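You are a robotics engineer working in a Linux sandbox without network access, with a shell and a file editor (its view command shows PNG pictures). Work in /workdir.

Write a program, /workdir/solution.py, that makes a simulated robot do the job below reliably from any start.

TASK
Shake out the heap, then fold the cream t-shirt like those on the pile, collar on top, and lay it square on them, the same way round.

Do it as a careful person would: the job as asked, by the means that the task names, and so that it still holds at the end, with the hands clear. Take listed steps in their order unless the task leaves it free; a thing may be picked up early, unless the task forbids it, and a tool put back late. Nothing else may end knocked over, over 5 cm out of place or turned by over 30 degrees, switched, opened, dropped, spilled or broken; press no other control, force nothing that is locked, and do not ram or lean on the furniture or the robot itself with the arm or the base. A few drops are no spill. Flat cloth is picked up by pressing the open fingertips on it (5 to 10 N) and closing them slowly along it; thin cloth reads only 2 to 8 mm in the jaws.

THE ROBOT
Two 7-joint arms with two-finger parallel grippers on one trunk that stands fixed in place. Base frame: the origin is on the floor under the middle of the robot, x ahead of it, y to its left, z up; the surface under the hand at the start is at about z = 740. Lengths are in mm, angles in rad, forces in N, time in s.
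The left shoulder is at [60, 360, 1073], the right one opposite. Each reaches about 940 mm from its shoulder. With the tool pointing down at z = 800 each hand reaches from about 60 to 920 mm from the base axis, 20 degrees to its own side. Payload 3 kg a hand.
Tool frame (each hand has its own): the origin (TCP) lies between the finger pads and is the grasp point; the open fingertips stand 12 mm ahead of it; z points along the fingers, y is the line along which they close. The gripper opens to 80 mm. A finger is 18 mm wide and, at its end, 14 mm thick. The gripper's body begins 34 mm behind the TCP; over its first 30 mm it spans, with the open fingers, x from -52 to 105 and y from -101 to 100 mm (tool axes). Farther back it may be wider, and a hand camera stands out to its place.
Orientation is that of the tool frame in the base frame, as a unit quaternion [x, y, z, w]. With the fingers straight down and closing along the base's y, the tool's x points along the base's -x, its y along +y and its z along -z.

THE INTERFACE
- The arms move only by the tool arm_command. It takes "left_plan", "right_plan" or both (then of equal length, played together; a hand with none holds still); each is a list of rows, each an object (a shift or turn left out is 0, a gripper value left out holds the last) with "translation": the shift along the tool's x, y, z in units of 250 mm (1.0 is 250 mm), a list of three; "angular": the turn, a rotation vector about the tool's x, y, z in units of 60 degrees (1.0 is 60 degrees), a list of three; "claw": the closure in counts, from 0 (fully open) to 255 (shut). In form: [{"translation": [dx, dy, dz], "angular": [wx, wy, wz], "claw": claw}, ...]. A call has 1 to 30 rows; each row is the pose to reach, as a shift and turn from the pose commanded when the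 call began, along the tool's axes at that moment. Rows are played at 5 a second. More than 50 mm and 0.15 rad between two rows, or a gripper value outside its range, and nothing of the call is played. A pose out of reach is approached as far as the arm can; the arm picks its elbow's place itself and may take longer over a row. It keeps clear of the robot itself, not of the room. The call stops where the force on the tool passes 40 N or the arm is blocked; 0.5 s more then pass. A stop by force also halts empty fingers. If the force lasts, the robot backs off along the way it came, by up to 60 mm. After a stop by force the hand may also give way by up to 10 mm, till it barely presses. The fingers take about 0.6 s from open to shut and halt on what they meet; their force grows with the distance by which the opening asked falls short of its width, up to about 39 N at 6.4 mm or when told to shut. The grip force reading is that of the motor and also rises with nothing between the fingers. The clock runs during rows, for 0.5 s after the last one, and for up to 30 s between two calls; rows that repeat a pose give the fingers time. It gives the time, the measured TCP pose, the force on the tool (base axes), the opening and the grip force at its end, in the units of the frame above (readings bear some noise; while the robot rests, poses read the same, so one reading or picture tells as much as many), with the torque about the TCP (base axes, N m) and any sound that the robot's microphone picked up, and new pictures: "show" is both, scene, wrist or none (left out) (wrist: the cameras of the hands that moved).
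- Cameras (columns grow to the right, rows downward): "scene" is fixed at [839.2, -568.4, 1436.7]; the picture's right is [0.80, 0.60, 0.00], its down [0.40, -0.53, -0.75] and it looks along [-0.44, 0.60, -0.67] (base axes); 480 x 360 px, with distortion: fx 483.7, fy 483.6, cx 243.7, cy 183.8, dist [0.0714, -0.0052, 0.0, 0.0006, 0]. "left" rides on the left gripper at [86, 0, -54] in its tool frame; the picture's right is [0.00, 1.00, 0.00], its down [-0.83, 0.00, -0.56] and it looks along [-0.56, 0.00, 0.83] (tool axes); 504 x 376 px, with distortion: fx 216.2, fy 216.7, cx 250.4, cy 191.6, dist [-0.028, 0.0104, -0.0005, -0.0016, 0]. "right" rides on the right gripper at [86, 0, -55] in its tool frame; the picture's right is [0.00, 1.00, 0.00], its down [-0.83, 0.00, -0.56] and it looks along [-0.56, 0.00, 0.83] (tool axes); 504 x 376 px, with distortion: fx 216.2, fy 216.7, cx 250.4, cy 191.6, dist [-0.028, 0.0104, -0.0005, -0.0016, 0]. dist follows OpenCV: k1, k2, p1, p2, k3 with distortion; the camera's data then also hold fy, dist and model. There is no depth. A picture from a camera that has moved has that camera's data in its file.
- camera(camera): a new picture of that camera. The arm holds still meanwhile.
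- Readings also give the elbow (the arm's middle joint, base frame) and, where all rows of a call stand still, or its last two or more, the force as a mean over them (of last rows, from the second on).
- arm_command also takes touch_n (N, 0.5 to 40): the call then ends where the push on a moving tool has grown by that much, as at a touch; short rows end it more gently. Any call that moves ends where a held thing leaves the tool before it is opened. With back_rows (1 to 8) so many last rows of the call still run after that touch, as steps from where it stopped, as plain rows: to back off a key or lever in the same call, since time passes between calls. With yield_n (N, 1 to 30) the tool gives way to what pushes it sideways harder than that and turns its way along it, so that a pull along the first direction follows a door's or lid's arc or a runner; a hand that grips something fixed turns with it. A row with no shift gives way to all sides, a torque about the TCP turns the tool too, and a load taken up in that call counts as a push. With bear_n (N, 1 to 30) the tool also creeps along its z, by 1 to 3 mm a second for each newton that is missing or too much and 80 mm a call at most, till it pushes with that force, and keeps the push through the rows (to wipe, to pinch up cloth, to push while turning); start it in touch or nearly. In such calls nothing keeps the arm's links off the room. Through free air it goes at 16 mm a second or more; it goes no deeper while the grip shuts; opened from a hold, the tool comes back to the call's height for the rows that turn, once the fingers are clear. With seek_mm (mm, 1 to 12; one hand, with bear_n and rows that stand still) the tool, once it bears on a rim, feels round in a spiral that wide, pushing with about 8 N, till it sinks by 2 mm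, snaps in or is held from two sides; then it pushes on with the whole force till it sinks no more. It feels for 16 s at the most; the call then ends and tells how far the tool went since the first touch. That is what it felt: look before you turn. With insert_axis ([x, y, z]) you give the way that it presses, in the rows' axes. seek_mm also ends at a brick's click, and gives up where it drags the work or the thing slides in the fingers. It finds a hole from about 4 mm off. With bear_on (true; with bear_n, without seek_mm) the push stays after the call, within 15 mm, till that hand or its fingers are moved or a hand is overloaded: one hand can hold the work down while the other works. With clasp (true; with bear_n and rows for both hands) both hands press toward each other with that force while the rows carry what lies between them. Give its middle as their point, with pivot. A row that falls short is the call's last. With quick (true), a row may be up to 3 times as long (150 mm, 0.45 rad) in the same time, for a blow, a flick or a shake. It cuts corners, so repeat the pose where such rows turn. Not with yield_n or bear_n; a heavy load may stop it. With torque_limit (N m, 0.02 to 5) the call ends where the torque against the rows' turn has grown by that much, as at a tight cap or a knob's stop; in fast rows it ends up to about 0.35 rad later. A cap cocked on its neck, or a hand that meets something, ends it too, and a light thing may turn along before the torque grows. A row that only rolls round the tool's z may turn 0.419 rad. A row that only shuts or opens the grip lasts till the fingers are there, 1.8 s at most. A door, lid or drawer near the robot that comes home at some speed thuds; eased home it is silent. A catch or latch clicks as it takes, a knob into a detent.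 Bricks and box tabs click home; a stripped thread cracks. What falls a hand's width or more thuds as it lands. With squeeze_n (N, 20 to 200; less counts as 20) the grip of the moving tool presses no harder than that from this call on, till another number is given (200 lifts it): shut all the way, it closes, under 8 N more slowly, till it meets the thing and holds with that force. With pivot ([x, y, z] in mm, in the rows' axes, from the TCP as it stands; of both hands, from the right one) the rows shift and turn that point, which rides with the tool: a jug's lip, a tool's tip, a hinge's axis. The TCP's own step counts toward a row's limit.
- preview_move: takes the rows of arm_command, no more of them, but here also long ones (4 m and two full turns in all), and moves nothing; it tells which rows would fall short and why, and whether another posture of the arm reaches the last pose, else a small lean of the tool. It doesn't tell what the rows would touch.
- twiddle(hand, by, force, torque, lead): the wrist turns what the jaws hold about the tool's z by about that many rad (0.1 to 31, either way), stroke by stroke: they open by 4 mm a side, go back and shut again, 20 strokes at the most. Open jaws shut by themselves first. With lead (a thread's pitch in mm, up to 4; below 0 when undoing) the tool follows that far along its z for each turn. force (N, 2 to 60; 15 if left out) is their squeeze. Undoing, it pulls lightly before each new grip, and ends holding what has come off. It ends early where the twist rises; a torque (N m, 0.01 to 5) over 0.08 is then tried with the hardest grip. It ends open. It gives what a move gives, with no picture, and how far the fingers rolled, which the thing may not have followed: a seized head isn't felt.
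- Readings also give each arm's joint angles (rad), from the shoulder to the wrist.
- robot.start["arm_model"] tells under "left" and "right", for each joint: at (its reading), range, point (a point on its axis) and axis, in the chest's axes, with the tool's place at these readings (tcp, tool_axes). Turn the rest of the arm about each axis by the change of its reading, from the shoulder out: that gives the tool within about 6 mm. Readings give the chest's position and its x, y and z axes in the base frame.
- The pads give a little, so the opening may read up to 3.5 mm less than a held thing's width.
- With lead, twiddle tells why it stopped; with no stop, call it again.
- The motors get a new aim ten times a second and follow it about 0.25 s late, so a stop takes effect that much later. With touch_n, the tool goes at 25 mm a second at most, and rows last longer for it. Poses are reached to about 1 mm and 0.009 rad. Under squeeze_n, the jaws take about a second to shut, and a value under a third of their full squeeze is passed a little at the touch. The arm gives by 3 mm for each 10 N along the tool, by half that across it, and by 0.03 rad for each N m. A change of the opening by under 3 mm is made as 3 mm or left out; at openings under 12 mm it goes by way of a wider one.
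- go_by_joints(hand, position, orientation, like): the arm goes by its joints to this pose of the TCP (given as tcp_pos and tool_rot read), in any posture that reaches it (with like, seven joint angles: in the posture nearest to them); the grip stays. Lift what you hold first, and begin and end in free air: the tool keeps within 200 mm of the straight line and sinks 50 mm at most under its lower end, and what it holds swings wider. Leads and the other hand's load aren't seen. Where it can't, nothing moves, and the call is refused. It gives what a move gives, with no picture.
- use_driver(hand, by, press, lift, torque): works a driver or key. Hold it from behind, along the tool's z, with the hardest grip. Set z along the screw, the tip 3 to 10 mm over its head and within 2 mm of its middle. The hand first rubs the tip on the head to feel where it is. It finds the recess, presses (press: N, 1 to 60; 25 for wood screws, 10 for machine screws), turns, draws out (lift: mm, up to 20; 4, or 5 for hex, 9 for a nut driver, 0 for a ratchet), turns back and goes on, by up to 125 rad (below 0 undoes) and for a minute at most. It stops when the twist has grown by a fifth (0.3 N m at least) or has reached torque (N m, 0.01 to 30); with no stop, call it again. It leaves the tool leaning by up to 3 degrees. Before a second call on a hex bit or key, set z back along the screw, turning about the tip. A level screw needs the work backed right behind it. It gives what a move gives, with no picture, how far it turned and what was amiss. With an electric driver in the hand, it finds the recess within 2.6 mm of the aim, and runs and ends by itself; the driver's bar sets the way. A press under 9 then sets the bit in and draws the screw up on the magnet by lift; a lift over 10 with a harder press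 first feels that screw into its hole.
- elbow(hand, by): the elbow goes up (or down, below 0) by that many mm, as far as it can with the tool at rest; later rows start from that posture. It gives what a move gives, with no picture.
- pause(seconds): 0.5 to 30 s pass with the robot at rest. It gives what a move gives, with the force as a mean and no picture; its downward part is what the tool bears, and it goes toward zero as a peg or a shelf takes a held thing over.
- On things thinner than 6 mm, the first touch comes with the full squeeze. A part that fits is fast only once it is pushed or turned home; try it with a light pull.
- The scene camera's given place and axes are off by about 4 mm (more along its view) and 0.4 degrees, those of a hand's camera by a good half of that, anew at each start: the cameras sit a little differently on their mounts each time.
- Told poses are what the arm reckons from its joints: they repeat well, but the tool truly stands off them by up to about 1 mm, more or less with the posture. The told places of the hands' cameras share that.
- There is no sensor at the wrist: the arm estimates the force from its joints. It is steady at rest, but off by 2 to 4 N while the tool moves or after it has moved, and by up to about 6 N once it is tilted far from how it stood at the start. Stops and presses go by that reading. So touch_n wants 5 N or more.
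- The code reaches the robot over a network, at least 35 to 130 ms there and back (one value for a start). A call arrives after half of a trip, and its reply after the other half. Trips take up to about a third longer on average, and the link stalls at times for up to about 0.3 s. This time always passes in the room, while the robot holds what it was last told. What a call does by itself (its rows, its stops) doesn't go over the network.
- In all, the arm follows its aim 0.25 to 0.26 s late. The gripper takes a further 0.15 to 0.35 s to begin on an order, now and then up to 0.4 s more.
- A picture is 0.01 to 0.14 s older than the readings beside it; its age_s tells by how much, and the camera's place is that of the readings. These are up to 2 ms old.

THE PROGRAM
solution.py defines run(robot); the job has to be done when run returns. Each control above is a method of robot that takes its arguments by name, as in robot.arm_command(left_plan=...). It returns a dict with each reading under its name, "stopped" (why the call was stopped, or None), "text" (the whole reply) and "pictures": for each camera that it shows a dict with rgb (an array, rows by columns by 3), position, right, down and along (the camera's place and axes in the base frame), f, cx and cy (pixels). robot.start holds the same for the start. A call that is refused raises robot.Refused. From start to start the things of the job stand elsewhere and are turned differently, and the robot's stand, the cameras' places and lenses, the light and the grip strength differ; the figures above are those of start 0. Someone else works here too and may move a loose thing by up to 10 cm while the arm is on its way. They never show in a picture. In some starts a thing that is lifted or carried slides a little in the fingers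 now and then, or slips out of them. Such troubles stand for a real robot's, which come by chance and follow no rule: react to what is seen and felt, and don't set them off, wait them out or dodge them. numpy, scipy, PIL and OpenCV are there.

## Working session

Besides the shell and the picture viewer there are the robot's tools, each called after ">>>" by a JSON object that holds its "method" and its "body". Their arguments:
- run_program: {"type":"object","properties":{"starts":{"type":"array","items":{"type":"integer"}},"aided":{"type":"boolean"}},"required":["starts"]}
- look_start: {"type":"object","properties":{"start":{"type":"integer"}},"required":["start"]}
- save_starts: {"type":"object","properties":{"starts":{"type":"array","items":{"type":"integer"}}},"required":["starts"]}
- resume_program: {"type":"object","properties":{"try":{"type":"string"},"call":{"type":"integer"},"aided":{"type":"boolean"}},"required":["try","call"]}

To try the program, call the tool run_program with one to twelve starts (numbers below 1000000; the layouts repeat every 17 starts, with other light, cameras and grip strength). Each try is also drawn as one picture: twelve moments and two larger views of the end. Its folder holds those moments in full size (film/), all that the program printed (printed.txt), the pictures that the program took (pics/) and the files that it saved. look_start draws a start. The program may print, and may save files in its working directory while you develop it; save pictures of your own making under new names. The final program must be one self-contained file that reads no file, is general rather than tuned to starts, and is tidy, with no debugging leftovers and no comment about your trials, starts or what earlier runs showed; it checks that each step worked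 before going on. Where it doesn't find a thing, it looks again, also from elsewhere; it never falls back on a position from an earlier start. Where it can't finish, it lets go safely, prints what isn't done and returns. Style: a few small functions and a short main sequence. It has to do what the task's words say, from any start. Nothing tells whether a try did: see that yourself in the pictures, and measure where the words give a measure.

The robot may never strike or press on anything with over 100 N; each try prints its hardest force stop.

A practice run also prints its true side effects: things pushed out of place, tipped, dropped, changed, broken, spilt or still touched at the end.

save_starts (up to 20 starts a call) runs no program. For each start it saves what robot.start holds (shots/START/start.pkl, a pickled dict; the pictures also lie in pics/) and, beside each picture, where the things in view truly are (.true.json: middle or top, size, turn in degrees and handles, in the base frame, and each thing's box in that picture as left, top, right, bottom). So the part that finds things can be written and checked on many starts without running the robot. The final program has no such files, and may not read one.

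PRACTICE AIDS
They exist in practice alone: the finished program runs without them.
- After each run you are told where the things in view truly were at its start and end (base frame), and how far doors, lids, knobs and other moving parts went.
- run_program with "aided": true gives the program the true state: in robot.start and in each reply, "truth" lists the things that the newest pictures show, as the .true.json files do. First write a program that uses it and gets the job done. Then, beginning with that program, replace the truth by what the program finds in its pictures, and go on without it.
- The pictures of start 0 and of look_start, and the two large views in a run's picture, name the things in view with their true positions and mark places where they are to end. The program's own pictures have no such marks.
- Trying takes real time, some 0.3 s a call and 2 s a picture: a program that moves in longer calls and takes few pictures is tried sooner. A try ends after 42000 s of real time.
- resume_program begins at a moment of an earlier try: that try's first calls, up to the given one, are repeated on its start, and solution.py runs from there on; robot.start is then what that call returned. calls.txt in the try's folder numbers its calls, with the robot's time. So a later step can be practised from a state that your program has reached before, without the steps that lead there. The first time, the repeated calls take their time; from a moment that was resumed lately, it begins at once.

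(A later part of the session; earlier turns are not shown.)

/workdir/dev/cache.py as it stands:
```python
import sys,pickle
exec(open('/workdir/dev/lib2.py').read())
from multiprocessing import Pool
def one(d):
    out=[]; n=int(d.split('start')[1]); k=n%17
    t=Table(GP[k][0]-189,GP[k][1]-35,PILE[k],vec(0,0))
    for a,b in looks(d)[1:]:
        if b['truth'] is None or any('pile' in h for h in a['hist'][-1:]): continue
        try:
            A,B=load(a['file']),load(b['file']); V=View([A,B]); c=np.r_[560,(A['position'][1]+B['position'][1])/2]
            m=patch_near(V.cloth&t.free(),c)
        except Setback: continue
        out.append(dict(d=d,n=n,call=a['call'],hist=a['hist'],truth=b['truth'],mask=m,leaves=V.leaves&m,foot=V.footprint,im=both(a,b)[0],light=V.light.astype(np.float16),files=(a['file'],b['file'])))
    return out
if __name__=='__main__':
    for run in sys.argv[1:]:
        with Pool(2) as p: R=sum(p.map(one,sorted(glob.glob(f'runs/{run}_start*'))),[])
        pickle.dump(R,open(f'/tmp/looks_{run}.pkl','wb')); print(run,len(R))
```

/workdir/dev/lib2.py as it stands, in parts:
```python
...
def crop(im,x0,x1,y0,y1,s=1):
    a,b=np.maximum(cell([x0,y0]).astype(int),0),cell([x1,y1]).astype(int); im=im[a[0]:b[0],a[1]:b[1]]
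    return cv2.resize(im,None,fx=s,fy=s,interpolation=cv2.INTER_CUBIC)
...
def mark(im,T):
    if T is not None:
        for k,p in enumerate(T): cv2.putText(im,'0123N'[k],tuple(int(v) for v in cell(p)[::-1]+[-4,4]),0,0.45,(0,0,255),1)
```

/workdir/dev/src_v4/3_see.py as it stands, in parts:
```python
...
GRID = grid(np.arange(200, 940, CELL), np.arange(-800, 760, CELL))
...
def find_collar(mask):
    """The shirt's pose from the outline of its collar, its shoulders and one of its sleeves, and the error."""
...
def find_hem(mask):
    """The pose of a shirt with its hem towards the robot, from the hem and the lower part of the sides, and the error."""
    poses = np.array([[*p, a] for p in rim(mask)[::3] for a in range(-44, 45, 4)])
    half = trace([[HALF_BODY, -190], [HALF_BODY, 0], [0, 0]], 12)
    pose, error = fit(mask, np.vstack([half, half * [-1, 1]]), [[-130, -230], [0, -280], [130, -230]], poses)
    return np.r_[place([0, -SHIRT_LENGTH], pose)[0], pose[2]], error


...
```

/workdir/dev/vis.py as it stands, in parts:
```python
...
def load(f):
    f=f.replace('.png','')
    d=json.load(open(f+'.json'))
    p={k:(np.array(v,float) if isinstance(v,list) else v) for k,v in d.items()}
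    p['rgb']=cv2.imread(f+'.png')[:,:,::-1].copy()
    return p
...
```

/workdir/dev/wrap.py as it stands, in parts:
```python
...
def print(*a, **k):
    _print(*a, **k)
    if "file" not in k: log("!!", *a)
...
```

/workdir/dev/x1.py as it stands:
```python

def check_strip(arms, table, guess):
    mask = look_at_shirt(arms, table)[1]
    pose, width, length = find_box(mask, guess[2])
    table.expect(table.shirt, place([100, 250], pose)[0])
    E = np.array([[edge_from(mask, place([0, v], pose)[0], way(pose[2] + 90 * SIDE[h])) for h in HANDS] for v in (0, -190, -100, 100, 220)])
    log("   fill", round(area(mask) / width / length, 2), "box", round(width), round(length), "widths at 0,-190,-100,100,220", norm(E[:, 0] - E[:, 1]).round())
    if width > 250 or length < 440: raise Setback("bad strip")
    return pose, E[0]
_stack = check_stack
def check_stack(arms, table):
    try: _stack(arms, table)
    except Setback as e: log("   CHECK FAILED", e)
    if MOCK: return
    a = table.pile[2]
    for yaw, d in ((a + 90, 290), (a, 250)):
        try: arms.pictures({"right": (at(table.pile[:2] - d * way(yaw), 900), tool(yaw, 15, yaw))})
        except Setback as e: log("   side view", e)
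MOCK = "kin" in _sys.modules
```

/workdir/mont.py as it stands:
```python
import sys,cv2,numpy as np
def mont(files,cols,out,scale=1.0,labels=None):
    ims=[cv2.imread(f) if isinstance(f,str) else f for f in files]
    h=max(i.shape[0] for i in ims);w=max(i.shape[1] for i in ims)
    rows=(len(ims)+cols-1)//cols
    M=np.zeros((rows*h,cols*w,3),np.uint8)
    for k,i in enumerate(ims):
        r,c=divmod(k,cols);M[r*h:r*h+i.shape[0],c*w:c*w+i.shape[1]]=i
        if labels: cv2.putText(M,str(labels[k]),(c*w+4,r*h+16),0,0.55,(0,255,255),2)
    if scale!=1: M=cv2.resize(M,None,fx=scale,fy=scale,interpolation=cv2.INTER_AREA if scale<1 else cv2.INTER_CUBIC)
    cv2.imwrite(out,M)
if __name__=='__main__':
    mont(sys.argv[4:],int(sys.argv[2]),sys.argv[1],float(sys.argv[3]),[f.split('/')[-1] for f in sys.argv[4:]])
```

View /tmp/a.png

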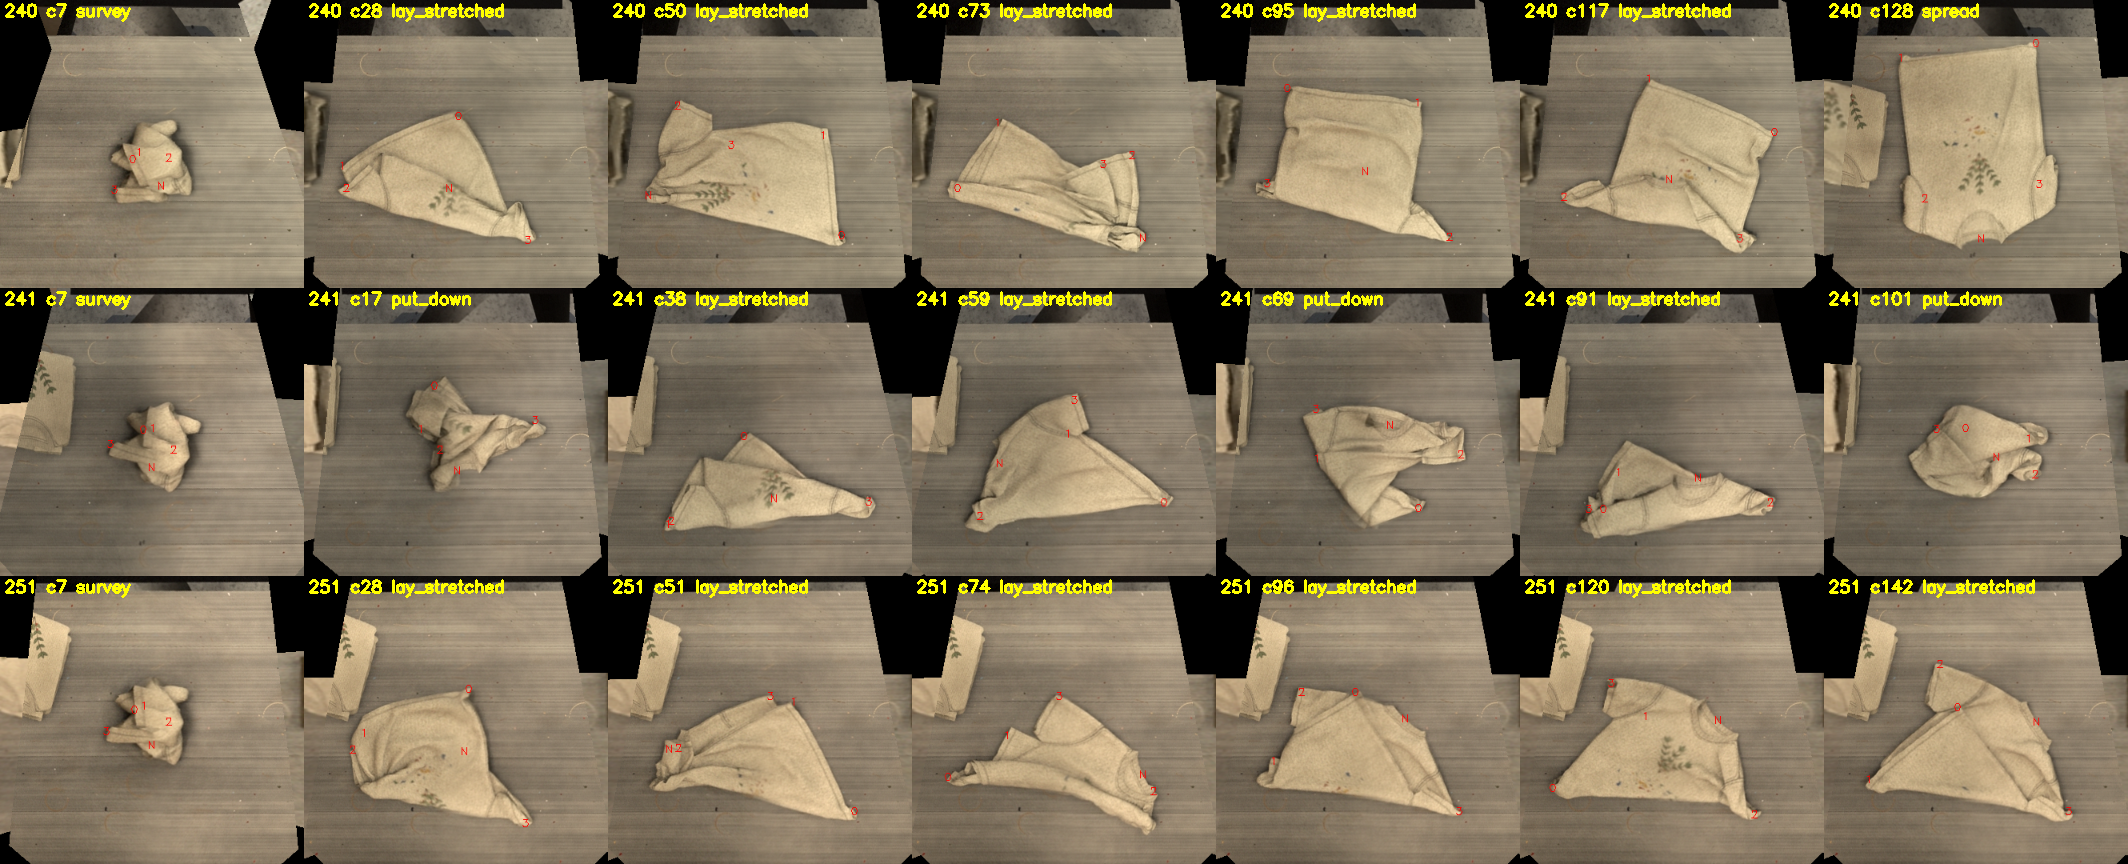

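```bash
cd /workdir && python3 dev/cache.py 027 && cat > dev/junk.py <<'E'
import pickle,sys
exec(open('/workdir/dev/lib2.py').read())
R=sum((pickle.load(open(f'/tmp/looks_{r}.pkl','rb')) for r in ('025','026','027')),[])
J=[]
for r in R:
    if not any(h.startswith('lay_stretched') for h in r['hist'][-3:]): continue
    he=find_hem(r['mask'])[1]
    if he<6.4: continue
    J.append(r)
pickle.dump(J,open('/tmp/junk.pkl','wb'))
ims=[];labs=[]
for i,r in enumerate(J):
    im=r['im'].copy(); mark(im,r['truth']); c=GRID[r['mask']].mean(0); y0=max(c[1]-330,-798); ims.append(cv2.resize(crop(im,320,920,y0,y0+660),(275,250))); labs.append(f"{i}: {r['n']} c{r['call']} {find_collar(r['mask'])[1]:.1f}")
mont(ims,8,'/tmp/a.png',1,labs); print(len(J))
E
python3 dev/junk.py
```

```text
027 80
34
```

View /tmp/a.png

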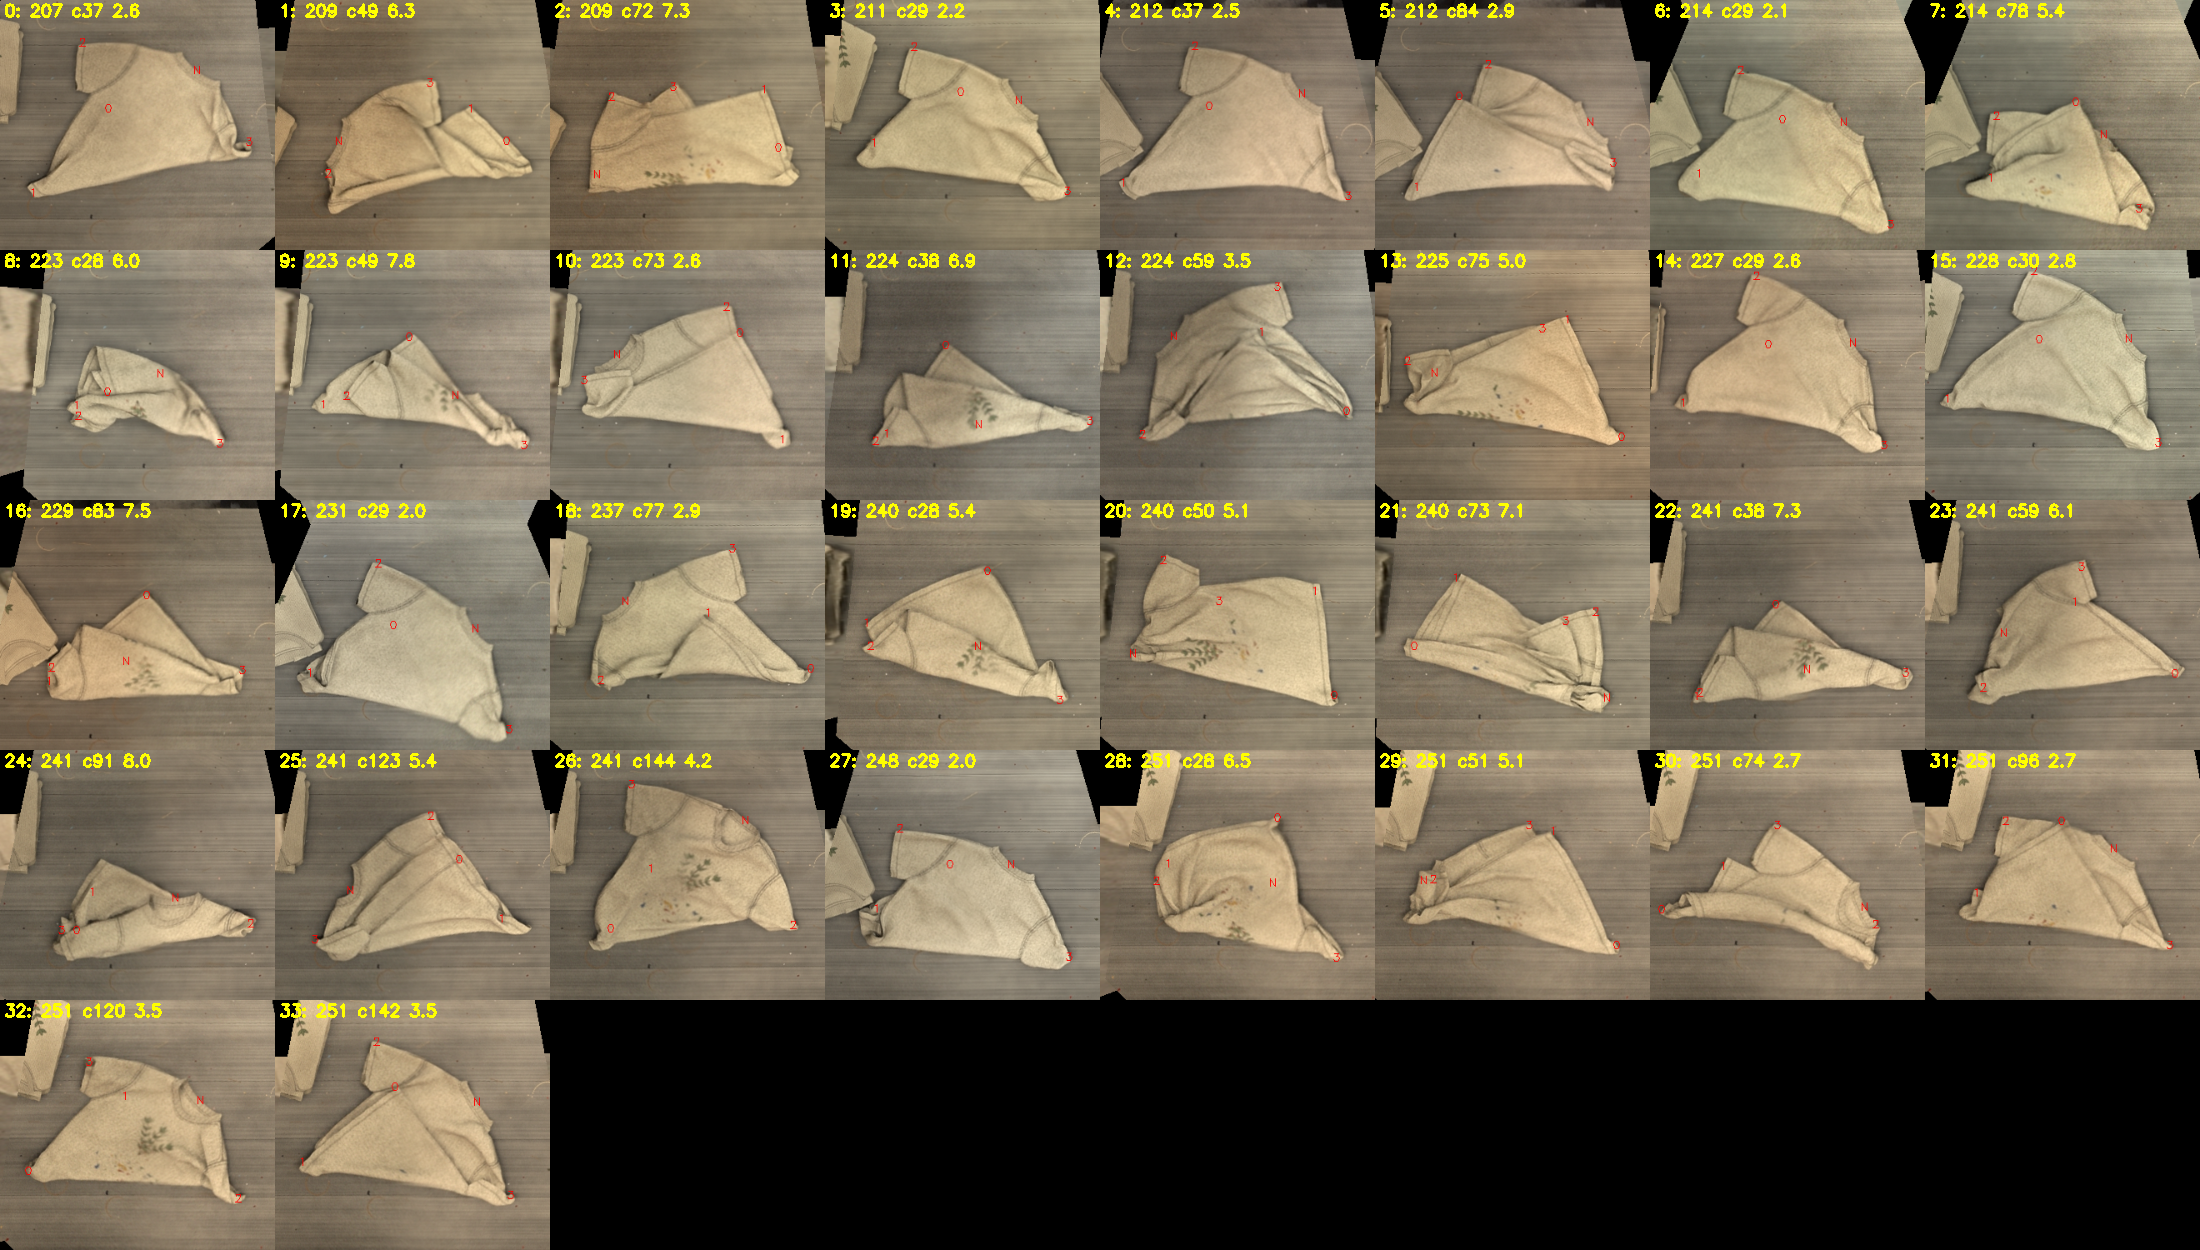

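```bash
cd /workdir; wc -l src/*.py dev/wrap.py dev/x1.py; cat src/1_base.py src/2_arms.py
```

```text
   86 src/1_base.py
  175 src/2_arms.py
  210 src/3_see.py
  152 src/4_plan.py
  345 src/5_steps.py
   66 dev/wrap.py
   19 dev/x1.py
 1053 total
"""Shake out the cream t-shirt, fold it and lay it square on the pile.

Lengths are in mm and angles in degrees. A pose on the table is (x, y, heading of the collar).
A point of the shirt is (u, v): u to the left of its middle, v down from the collar.
An attitude of a hand is (yaw, lean along x, lean along y), all 0 for fingers straight down.
"""
import cv2
import numpy as np
from scipy import ndimage
from scipy.spatial.transform import Rotation

HANDS = ("left", "right")
SIDE = {"left": 1, "right": -1}
OTHER = {"left": "right", "right": "left"}
ARM_BASE = {h: np.array([60, 360 * SIDE[h], 1073.0]) for h in HANDS}
OPEN, SHUT = 80, 0
TIME_LIMIT = 800

TABLE, PILE_TOP, OTHER_THINGS_TOP, TABLE_DEPTH = 740, 781, 860, 700
PILE_WIDTH, PILE_LENGTH = 215, 244
SHIRT_LENGTH, HALF_BODY, STRIP_WIDTH = 491, 173, 192
NECK_TO_SLEEVE = np.array([[0, 15], [30, 12], [56, 1], [72, 13], [160, 54], [215, 86], [267, 125], [226, 214]], float)


class Setback(Exception):
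    """A step did not turn out as it should."""


# ---------------------------------------------------------------- geometry

def vec(*values):
    return np.array(values, float)


def norm(v):
    return np.linalg.norm(v, axis=-1)


def at(p, z):
    return vec(p[0], p[1], z)


def way(angle):
    return np.stack([np.cos(np.radians(angle)), np.sin(np.radians(angle))], -1)


def heading(d):
    return np.degrees(np.arctan2(d[..., 1], d[..., 0]))


def wrap(angle, middle=0, span=360):
    return (angle - middle + span / 2) % span + middle - span / 2


def place(points, pose):
    """Where points (u, v) of a shirt lie on the table, for one pose or for many."""
    u, v = np.reshape(points, (-1, 2)).T[..., None]
    return pose[..., None, :2] + u * way(pose[..., 2:] + 90) - v * way(pose[..., 2:])


def local(points, pose):
    """The (u, v) of points on the table."""
    d = points - pose[:2]
    return d @ way(pose[2] + 90), -d @ way(pose[2])


def rectangle(width, start, end):
    return np.array([[-width / 2, start], [width / 2, start], [width / 2, end], [-width / 2, end], [-width / 2, start]])


def off_pile(points, pile):
    """How far outside a pile with this pose the points lie."""
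    u, v = local(points, pile)
    return np.maximum(abs(u) - PILE_WIDTH / 2, abs(v) - PILE_LENGTH / 2)


def trace(line, step):
    """Evenly spaced points along a line."""
    run = np.r_[0, np.cumsum(norm(np.diff(line, axis=0)))]
    return np.stack([np.interp(np.arange(0, run[-1], step), run, c) for c in np.transpose(line)], 1)


def grid(*ranges):
    return np.stack(np.meshgrid(*ranges, indexing="ij"), -1)


# ---------------------------------------------------------------- moving

HAND_OUTLINE = [[-52, -101], [40, -101], [105, -45], [105, 45], [40, 101], [-52, 101], [-52, -101]]
HAND_BODY = np.array([[x, y, z] for x, y in trace(HAND_OUTLINE, 15) for z in (-34, -64)])


def tool(yaw, lean=0, towards=0):
    return np.r_[yaw, lean * way(towards)]


def rotation(attitude):
    yaw, ahead, aside = attitude
    return Rotation.from_rotvec([aside, -ahead, 0], degrees=True) * Rotation.from_euler("yz", [180, yaw], degrees=True)


def reach(hand, p):
    return norm(p[..., :2] - ARM_BASE[hand][:2])


def easy_yaw(hand, p):
    """The middle of the wrist's range."""
    return heading(p[:2] - ARM_BASE[hand][:2]) - 45 * SIDE[hand]


def feasible(hand, p, attitude, level=False):
    """The attitude, turned into the wrist's range and leaned as far as the arm needs; it may keep the fingertips level."""
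    middle, d = easy_yaw(hand, p), p - ARM_BASE[hand]
    attitude = np.r_[middle + np.clip(wrap(attitude[0] - middle), -140, 140), attitude[1:]]
    aside = wrap(attitude[0] - heading(d), 0, 180)
    outward = way(heading(d) + (aside if level and abs(aside) < 42 else 0))
    for _ in range(70):
        axis = rotation(attitude).apply([0, 0, 1])
        to_wrist = np.hypot(d @ axis - 210, norm(np.cross(d, axis)) - 88)
        if 238 <= to_wrist <= 695:
            break
        attitude[1:] += outward * (1 if to_wrist > 695 else -1)
    return attitude


def hull(row):
    """Points on the fingertips and round the body of a hand whose position, attitude and opening this row gives."""
    fingertips = grid([-9, 9], np.array([-1, 1]) * (row[6] / 2 + 14), [12]).reshape(-1, 3)
    return row[:3] + rotation(row[3:6]).apply(np.vstack([fingertips, HAND_BODY]))


class Arms:
    """Moves the hands through stations. A station maps hands to (position, attitude, opening); None keeps a value."""

    def __init__(self, robot):
        self.robot, self.reading, self.table = robot, robot.start, None
        self.yaw = {h: easy_yaw(h, self.position(h)) for h in HANDS}
        self.opening = {h: OPEN for h in HANDS}

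    def position(self, hand):
        return np.array(self.reading[hand + "_tcp_pos"], float)

    def orientation(self, hand):
        return Rotation.from_quat(self.reading[hand + "_tool_rot"])

    def state(self, hand):
        """Position, attitude and opening in one row."""
        axis = self.orientation(hand).apply([0, 0, 1])
        attitude = tool(0, np.degrees(np.arccos(min(-axis[2], 1))), heading(axis))
        roll = (rotation(attitude).inv() * self.orientation(hand)).as_rotvec(degrees=True)[2]
        return np.r_[self.position(hand), wrap(-roll, self.yaw[hand]), attitude[1:], self.opening[hand]]

    def holds(self, hand):
        return self.opening[hand] == SHUT and self.reading[hand + "_width"] > 1

    def has_time(self):
        return self.reading["clock"] < TIME_LIMIT

    def plan(self, hand, rows):
        back = self.orientation(hand).inv()
        return [{"translation": (back.apply(row[:3] - self.position(hand)) / 250).tolist(),
                 "angular": ((back * rotation(row[3:6])).as_rotvec(degrees=True) / 60).tolist(),
                 "claw": round(255 * (1 - row[6] / OPEN))} for row in rows]

    def cleared(self, paths, pushing, longest):
        """The rows, shifted clear of the surroundings, and divided where that makes a step too long."""
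        routes = {h: np.vstack([self.state(h), rows]) for h, rows in paths.items()}
        if self.table:
            for route in routes.values():
                route[1:, :3] += [self.table.way_out(hull(row), pushing) for row in route[1:]]
        parts = 1 + int(max(norm(np.diff(route[:, :3], axis=0)).max() for route in routes.values()) / longest)
        return {h: np.linspace(r[:-1], r[1:], parts + 1, axis=1)[:, 1:].reshape(-1, 7) for h, r in routes.items()}

    def play(self, paths, pushing=False, **options):
        """Play rows like those of state(), and check that the hands got there with what they held."""
        paths = self.cleared(paths, pushing, 149 if "quick" in options else 49.5)
        for first in range(0, max(map(len, paths.values())), 30):
            part = {h: rows[first:first + 30] for h, rows in paths.items()}
            try:
                self.reading = self.robot.arm_command(**{h + "_plan": self.plan(h, part[h]) for h in part}, **options)
            except self.robot.Refused as refusal:
                raise Setback(f"a move was refused: {refusal}")
            for h, rows in part.items():
                reached = min(rows[::-1], key=lambda row: norm(row[:3] - self.position(h)))
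                self.yaw[h], self.opening[h] = reached[3], rows[-1, 6]
            if any(self.opening[h] == SHUT and not self.holds(h) for h in part):
                raise Setback("a hand does not hold the shirt")
            if self.reading["stopped"] and "touch_n" in options:
                return
            if self.reading["stopped"] or any(norm(self.position(h) - part[h][-1, :3]) > 25 for h in part):
                raise Setback(f"a move ended early: {self.reading['stopped'] or 'out of reach'}")

    def go(self, *stations, step=47, turn=0.135, rest=0, **options):
        """Go through the stations in one sweep that starts and ends gently, then rest for some rows."""
        routes = {h: [self.state(h)] for h in HANDS if any(h in station for station in stations)}
        marks = [0]
        for station in stations:
            rows = 1e-3
            for h, route in routes.items():
                start, goal = route[-1], route[-1].copy()
                for part, value in zip((slice(0, 3), slice(3, 6), 6), station.get(h, ())):
                    if value is not None:
                        goal[part] = value
                goal[3:6] = feasible(h, goal[:3], goal[3:6])
                turns = [rotation(a) for a in np.linspace(start[3:6], goal[3:6], 9)]
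                swing = 8 * max((a.inv() * b).magnitude() for a, b in zip(turns, turns[1:]))
                rows = max(rows, norm(goal[:3] - start[:3]) / step, swing / turn)
                route.append(goal)
            marks.append(marks[-1] + rows)
        pace = np.r_[0.35, 0.7, np.ones(max(int(np.ceil(marks[-1])) - 2, 0)), 0.65, 0.3]
        times = marks[-1] * np.r_[np.cumsum(pace) / pace.sum(), np.ones(rest)]
        self.play({h: np.stack([np.interp(times, marks, c) for c in np.transpose(route)], 1) for h, route in routes.items()},
                  **options)

    def shifted(self, hands, shift):
        return {h: (self.position(h) + shift,) for h in hands}

    def shake(self, hands, stroke, times):
        swing = np.outer([1, 1, 0, 0] * times + [0], np.r_[stroke, 0, 0, 0, 0])
        self.play({h: self.state(h) + swing for h in hands}, quick=True)

    def pinch(self, station, opening, draw=None, press=7.5):
        """Set the open fingertips down, press with some newtons where they stand on cloth, and close them slowly."""
        self.go(*({h: (p + [0, 0, up], feasible(h, p + [0, 0, 15], attitude, level=True), opening)
                   for h, (p, attitude) in station.items()} for up in (95, 28)))
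        down = {h: np.r_[p, self.state(h)[3:6], opening] for h, (p, _) in station.items()}
        self.play({h: row + np.outer([21, 17, 0], np.eye(7)[2]) for h, row in down.items()})
        closed = vec(0, 0, 0, 0.25, 0.5, 0.75, 1)
        self.play({h: row + np.outer(closed, np.r_[draw[h] if draw else (0, 0), 0, 0, 0, 0, -opening]) for h, row in down.items()},
                  **({"bear_n": press} if press else {}))

    def release(self, hands):
        """Open a little, so that the fingers don't push the cloth aside, and rise."""
        self.play({h: np.tile(np.r_[self.state(h)[:6] + [0, 0, 1, 0, 0, 0], 32], (2, 1)) for h in hands})
        self.go(self.shifted(hands, [0, 0, 70]))

    def unwind(self, hand):
        """Bring an elbow that has drifted sideways back on top."""
        joints = np.array(self.reading[hand + "_joint angles"])
        if abs(joints[2]) > 0.5:
            like = np.r_[joints[0] + joints[2], joints[1], 0, joints[3], 0, joints[5:]]
            try:
                self.reading = self.robot.go_by_joints(hand=hand, position=self.position(hand).tolist(),
                                                       orientation=self.orientation(hand).as_quat().tolist(), like=like.tolist())
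            except self.robot.Refused:
                pass

    def pictures(self, station, **idle):
        """Go to a station with open hands and take their cameras' pictures; an idle hand may move meanwhile."""
        self.go({h: (p, attitude, OPEN) for h, (p, attitude) in {**station, **idle}.items()})
        for h in station:
            self.unwind(h)
        return [self.robot.camera(camera=h)["pictures"][h] for h in station]


def facing(points, z, splay=0, lean=(0, 0)):
    """A station with the left and the right hand at two points, their jaws closing across the line between them."""
    inward = heading(points[::-1] - points)
    return {h: (at(p, z), tool(a, splay, a) + np.r_[0, lean]) for h, p, a in zip(HANDS, points, inward)}
```

```bash
cd /workdir; cat src/3_see.py
```

```text
# ---------------------------------------------------------------- seeing

CELL = 2.0
GRID = grid(np.arange(200, 940, CELL), np.arange(-800, 760, CELL))


def project(pic, points):
    d = points - np.asarray(pic["position"])
    depth = d @ pic["along"]
    x, y = (d @ pic[axis] / np.maximum(depth, 1) for axis in ("right", "down"))
    k1, k2, p1, p2, k3 = pic["dist"]
    r = np.minimum(x * x + y * y, 3)
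    s = 1 + k1 * r + k2 * r ** 2 + k3 * r ** 3
    column = pic["f"] * (x * s + 2 * p1 * x * y + p2 * (r + 2 * x * x)) + pic["cx"]
    row = pic["fy"] * (y * s + p1 * (r + 2 * y * y) + 2 * p2 * x * y) + pic["cy"]
    return np.where((depth > 20)[..., None], np.stack([column, row], -1), -99).astype(np.float32)


def top_view(pic, z):
    """A hand camera's picture laid out on the plane z: log colours, and where it shows more than the fingers."""
    pixels = project(pic, np.dstack([GRID, np.full(GRID.shape[:2], z)]))
    height, width = pic["rgb"].shape[:2]
    fingers = (pixels[..., 1] > 0.645 * height) & (abs(pixels[..., 0] - width / 2) > 0.135 * width)
    shown = (pixels > 2).all(-1) & (pixels < [width - 3, 0.94 * height]).all(-1) & ~fingers
    rgb = cv2.remap(pic["rgb"], pixels, None, cv2.INTER_LINEAR).astype(np.float32)
    return np.log(cv2.GaussianBlur(rgb, (0, 0), 0.8) + 2), shown


def local_mean(image, mask, radius):
    small = [cv2.resize(a.astype(np.float32), None, fx=0.2, fy=0.2, interpolation=cv2.INTER_AREA) for a in (image * mask, mask)]
    total, weight = (cv2.GaussianBlur(a, (0, 0), radius / CELL / 5) for a in small)
    return cv2.resize(total / (weight + 1e-9), image.shape[::-1])


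def contrast(pic, z):
    """How cloth-like each place is, and how much yellower, lighter and greener than the bare table."""
    tone, shown = top_view(pic, z)
    layers = tone[..., :2].mean(-1) - tone[..., 2], tone.mean(-1), tone[..., 1] - tone[..., 0]
    near = shown & (GRID[..., 0] > 340) & (norm(GRID - pic["position"][:2]) < 600)
    lit = shown & (layers[1] > np.median(layers[1][near]) - 0.6)
    smooth = local_mean(layers[0], shown, 5)
    bare = tidy(lit & (abs(smooth - np.percentile(smooth[near], 18)) < 0.04), 10, 0)
    yellow, light, green = (a - local_mean(a, bare, r) for a, r in zip(layers, (90, 50, 90)))
    tint, shine = np.clip(yellow / 0.11, -0.5, 1.3), np.clip(light / 0.45, -0.3, 1)
    return np.stack([np.minimum((tint + shine) / 2, tint + 0.35), yellow, light, green]) * shown, shown


class View:
    """What some pictures show together of the plane z."""

    def __init__(self, pics, z=TABLE + 4):
        layers, shown = zip(*(contrast(pic, z) for pic in pics))
        weights = [s / (1 + (norm(GRID - pic["position"][:2]) / 350) ** 4) for s, pic in zip(shown, pics)]
        cloth, self.yellow, self.light, green = sum(a * w for a, w in zip(layers, weights)) / (sum(weights) + 1e-9)
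        self.cloth = cloth > 0.45
        self.footprint = self.cloth & np.all([(a[0] > 0.35) | ~s for a, s in zip(layers, shown)], 0)
        greener, lighter = (a - local_mean(a, self.cloth, 25) for a in (green, self.light))
        self.leaves = (greener > 0.02) & (lighter < -0.1) & (distance(tidy(self.cloth, 0, 18)) < -12)


def tidy(mask, speck, gap):
    """Drop specks from a mask and close gaps in it."""
    for operation, size in ((cv2.MORPH_OPEN, speck), (cv2.MORPH_CLOSE, gap)):
        disc = cv2.getStructuringElement(cv2.MORPH_ELLIPSE, (int(size / CELL) | 1,) * 2)
        mask = cv2.morphologyEx(mask.astype(np.uint8), operation, disc)
    return mask > 0


def area(mask):
    return mask.sum() * CELL ** 2


def patches(mask, least_area):
    labels, count = ndimage.label(tidy(mask, 10, 0))
    return [labels == k for k in range(1, count + 1) if area(labels == k) > least_area]


def patch_near(mask, near):
    """The patch of the mask that has most of itself near a place."""
    found = patches(mask, 4000)
    if not found:
        raise Setback("no cloth is in view")
    best = max(found, key=lambda patch: np.exp(-(norm(GRID[patch] - near) / 200) ** 2).sum())
    return ndimage.binary_fill_holes(tidy(best, 0, 18))


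def sample(image, points):
    return ndimage.map_coordinates(image, np.moveaxis((points - GRID[0, 0]) / CELL, -1, 0), order=1, mode="nearest")


def distance(mask):
    """Distance from the mask's rim, negative inside it."""
    inner, outer = (cv2.distanceTransform(m.astype(np.uint8), cv2.DIST_L2, 5) for m in (mask, ~mask))
    return cv2.GaussianBlur((outer - inner) * CELL, (0, 0), 1)


def rim(mask):
    contours = cv2.findContours(mask.astype(np.uint8), cv2.RETR_EXTERNAL, cv2.CHAIN_APPROX_NONE)[0]
    columns, rows = max(contours, key=len)[:, 0].T
    return GRID[rows, columns]


def edge_from(mask, start, direction):
    """Where a ray that starts inside the mask leaves it."""
    ray = start + np.arange(600)[:, None] * direction
    return ray[np.argmax(sample(distance(mask), ray) > 0)]


def fit(mask, outline, inner, poses):
    """The pose that lays an outline on the mask's rim with the inner points inside, and its mean error."""
    field = distance(mask)

    def error(pose, cap):
        off_rim = np.minimum(abs(sample(field, place(outline, pose))), cap).mean(-1)
        return off_rim + np.clip(sample(field, place(inner, pose)) + 10, 0, cap).mean(-1)

    best = poses[np.argsort(error(poses, 25))[:40]]
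    random = np.random.default_rng(0)
    for spread in (8, 6, 4, 3, 2, 1.5, 1):
        steps = random.normal(0, spread, (len(best), 12, 3)) * [1, 1, 0.4]
        poses = np.vstack([best, (best[:, None] + steps).reshape(-1, 3)])
        best = poses[np.argsort(error(poses, 12))[:20]]
    return best[0], error(best[0], 12)


def find_front_edge(pics):
    steps = 0
    for pic in pics:
        tone, shown = top_view(pic, TABLE)
        light = np.ma.array(tone.mean(-1), mask=~shown)[:110]
        steps = steps + np.ma.median(abs(light[3:] - light[:-3]), axis=1).filled(0)
    return GRID[np.argmax(steps) + 2, 0, 0]


def find_box(mask, guess):
    """The pose of the middle, the width and the length of the least rectangle round a patch that heads about so."""
    middle, _, angle = cv2.minAreaRect(rim(mask).astype(np.float32))
    pose = np.r_[middle, wrap(angle, guess, 90)]
    return (pose, *np.ptp(local(rim(mask), pose), axis=1))


def find_folded(view, near):
    """The box of a folded shirt; its print lies on the half away from the collar."""
    mask = patch_near(tidy(patch_near(view.cloth, near), 36, 0), near)
    leaves = GRID[view.leaves & mask]
    if len(leaves) < 20:
        raise Setback("no folded shirt is in view")
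    return find_box(mask, heading(GRID[mask].mean(0) - np.median(leaves, 0)))


def find_tip(mask, cost):
    """The end that sticks out most, less a cost of the place, and the heading from that end into the cloth."""
    points, body, depth = rim(mask), GRID[mask], distance(mask)
    core = max(-40, 0.7 * depth.min())
    protrusion = sample(distance(depth < core), points) + core
    tip = body[norm(body - points[np.argmax(protrusion + 12 * np.minimum(protrusion, 11) - cost(points))]) < 30].mean(0)
    return tip, heading(body[norm(body - tip) < 50].mean(0) - tip)


def find_collar(mask):
    """The shirt's pose from the outline of its collar, its shoulders and one of its sleeves, and the error."""
    poses = np.array([[*(p + 14 * way(a)), a] for p in rim(mask)[::4] for a in range(0, 360, 8)])
    fits = []
    for side in (1, -1):
        outline = np.vstack([trace(NECK_TO_SLEEVE[:5] * [-side, 1], 20), trace(NECK_TO_SLEEVE * [side, 1], 9)])
        fits.append(fit(mask, outline, np.array([[-90, 90], [0, 50], [110, 70], [200, 130]]) * [side, 1], poses))
    return min(fits, key=lambda found: found[1])


def find_hem(mask):
    """The pose of a shirt with its hem towards the robot, from the hem and the lower part of the sides, and the error."""
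    poses = np.array([[*p, a] for p in rim(mask)[::3] for a in range(-44, 45, 4)])
    half = trace([[HALF_BODY, -190], [HALF_BODY, 0], [0, 0]], 12)
    pose, error = fit(mask, np.vstack([half, half * [-1, 1]]), [[-130, -230], [0, -280], [130, -230]], poses)
    return np.r_[place([0, -SHIRT_LENGTH], pose)[0], pose[2]], error


def find_flat(mask, hem):
    """The pose of a spread shirt, through its collar and the middle of its hem, and the error at the shoulders."""
    half = trace(NECK_TO_SLEEVE[:5], 7)[:-3]
    poses = hem + grid(range(-40, 41, 8), range(-40, 41, 8), range(-9, 10, 3)).reshape(-1, 3)
    neck, error = fit(mask, np.vstack([half, half * [-1, 1]]), [0, 100], poses)
    return np.r_[neck[:2], heading(neck[:2] - place([0, SHIRT_LENGTH], hem)[0])], error


class Lie:
    """How the shirt lies: the face that is up, and its pose by the hem, the shoulders or a sleeve, where these show."""

    def __init__(self, view, mask):
        self.mask, self.footprint = mask, patch_near(mask & view.footprint, GRID[mask].mean(0))
        self.face = 1 if np.sum(view.leaves & mask) > 8 else -1
        self.by_hem, self.hem_error = find_hem(mask)
        self.by_shoulders, shoulder_error = find_flat(mask, self.by_hem)
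        self.by_sleeve, sleeve_error = find_collar(mask)
        self.shows_hem = self.hem_error < 6.4
        self.shows_shoulders = self.shows_hem and shoulder_error < 4.2
        self.shows_sleeve = not self.shows_hem and sleeve_error < 4.3 and area(mask) > 70000

    def is_smooth(self, slack):
        """Whether it lies front up, at its full size and with a straight hem."""
        is_full = area(self.mask) > 152000 and local(self.by_shoulders[:2], self.by_hem)[1] < 30
        return self.face > 0 and self.shows_shoulders and is_full and self.hem_error < 3.7 + slack

    def best_end(self):
        """The end to take with the left hand so that the front comes up, if the outline tells it."""
        if self.shows_hem:
            u, v = (HALF_BODY, SHIRT_LENGTH) if self.shows_shoulders else (250, 130)
            return place([u * self.face, v], self.by_hem)[0]
```

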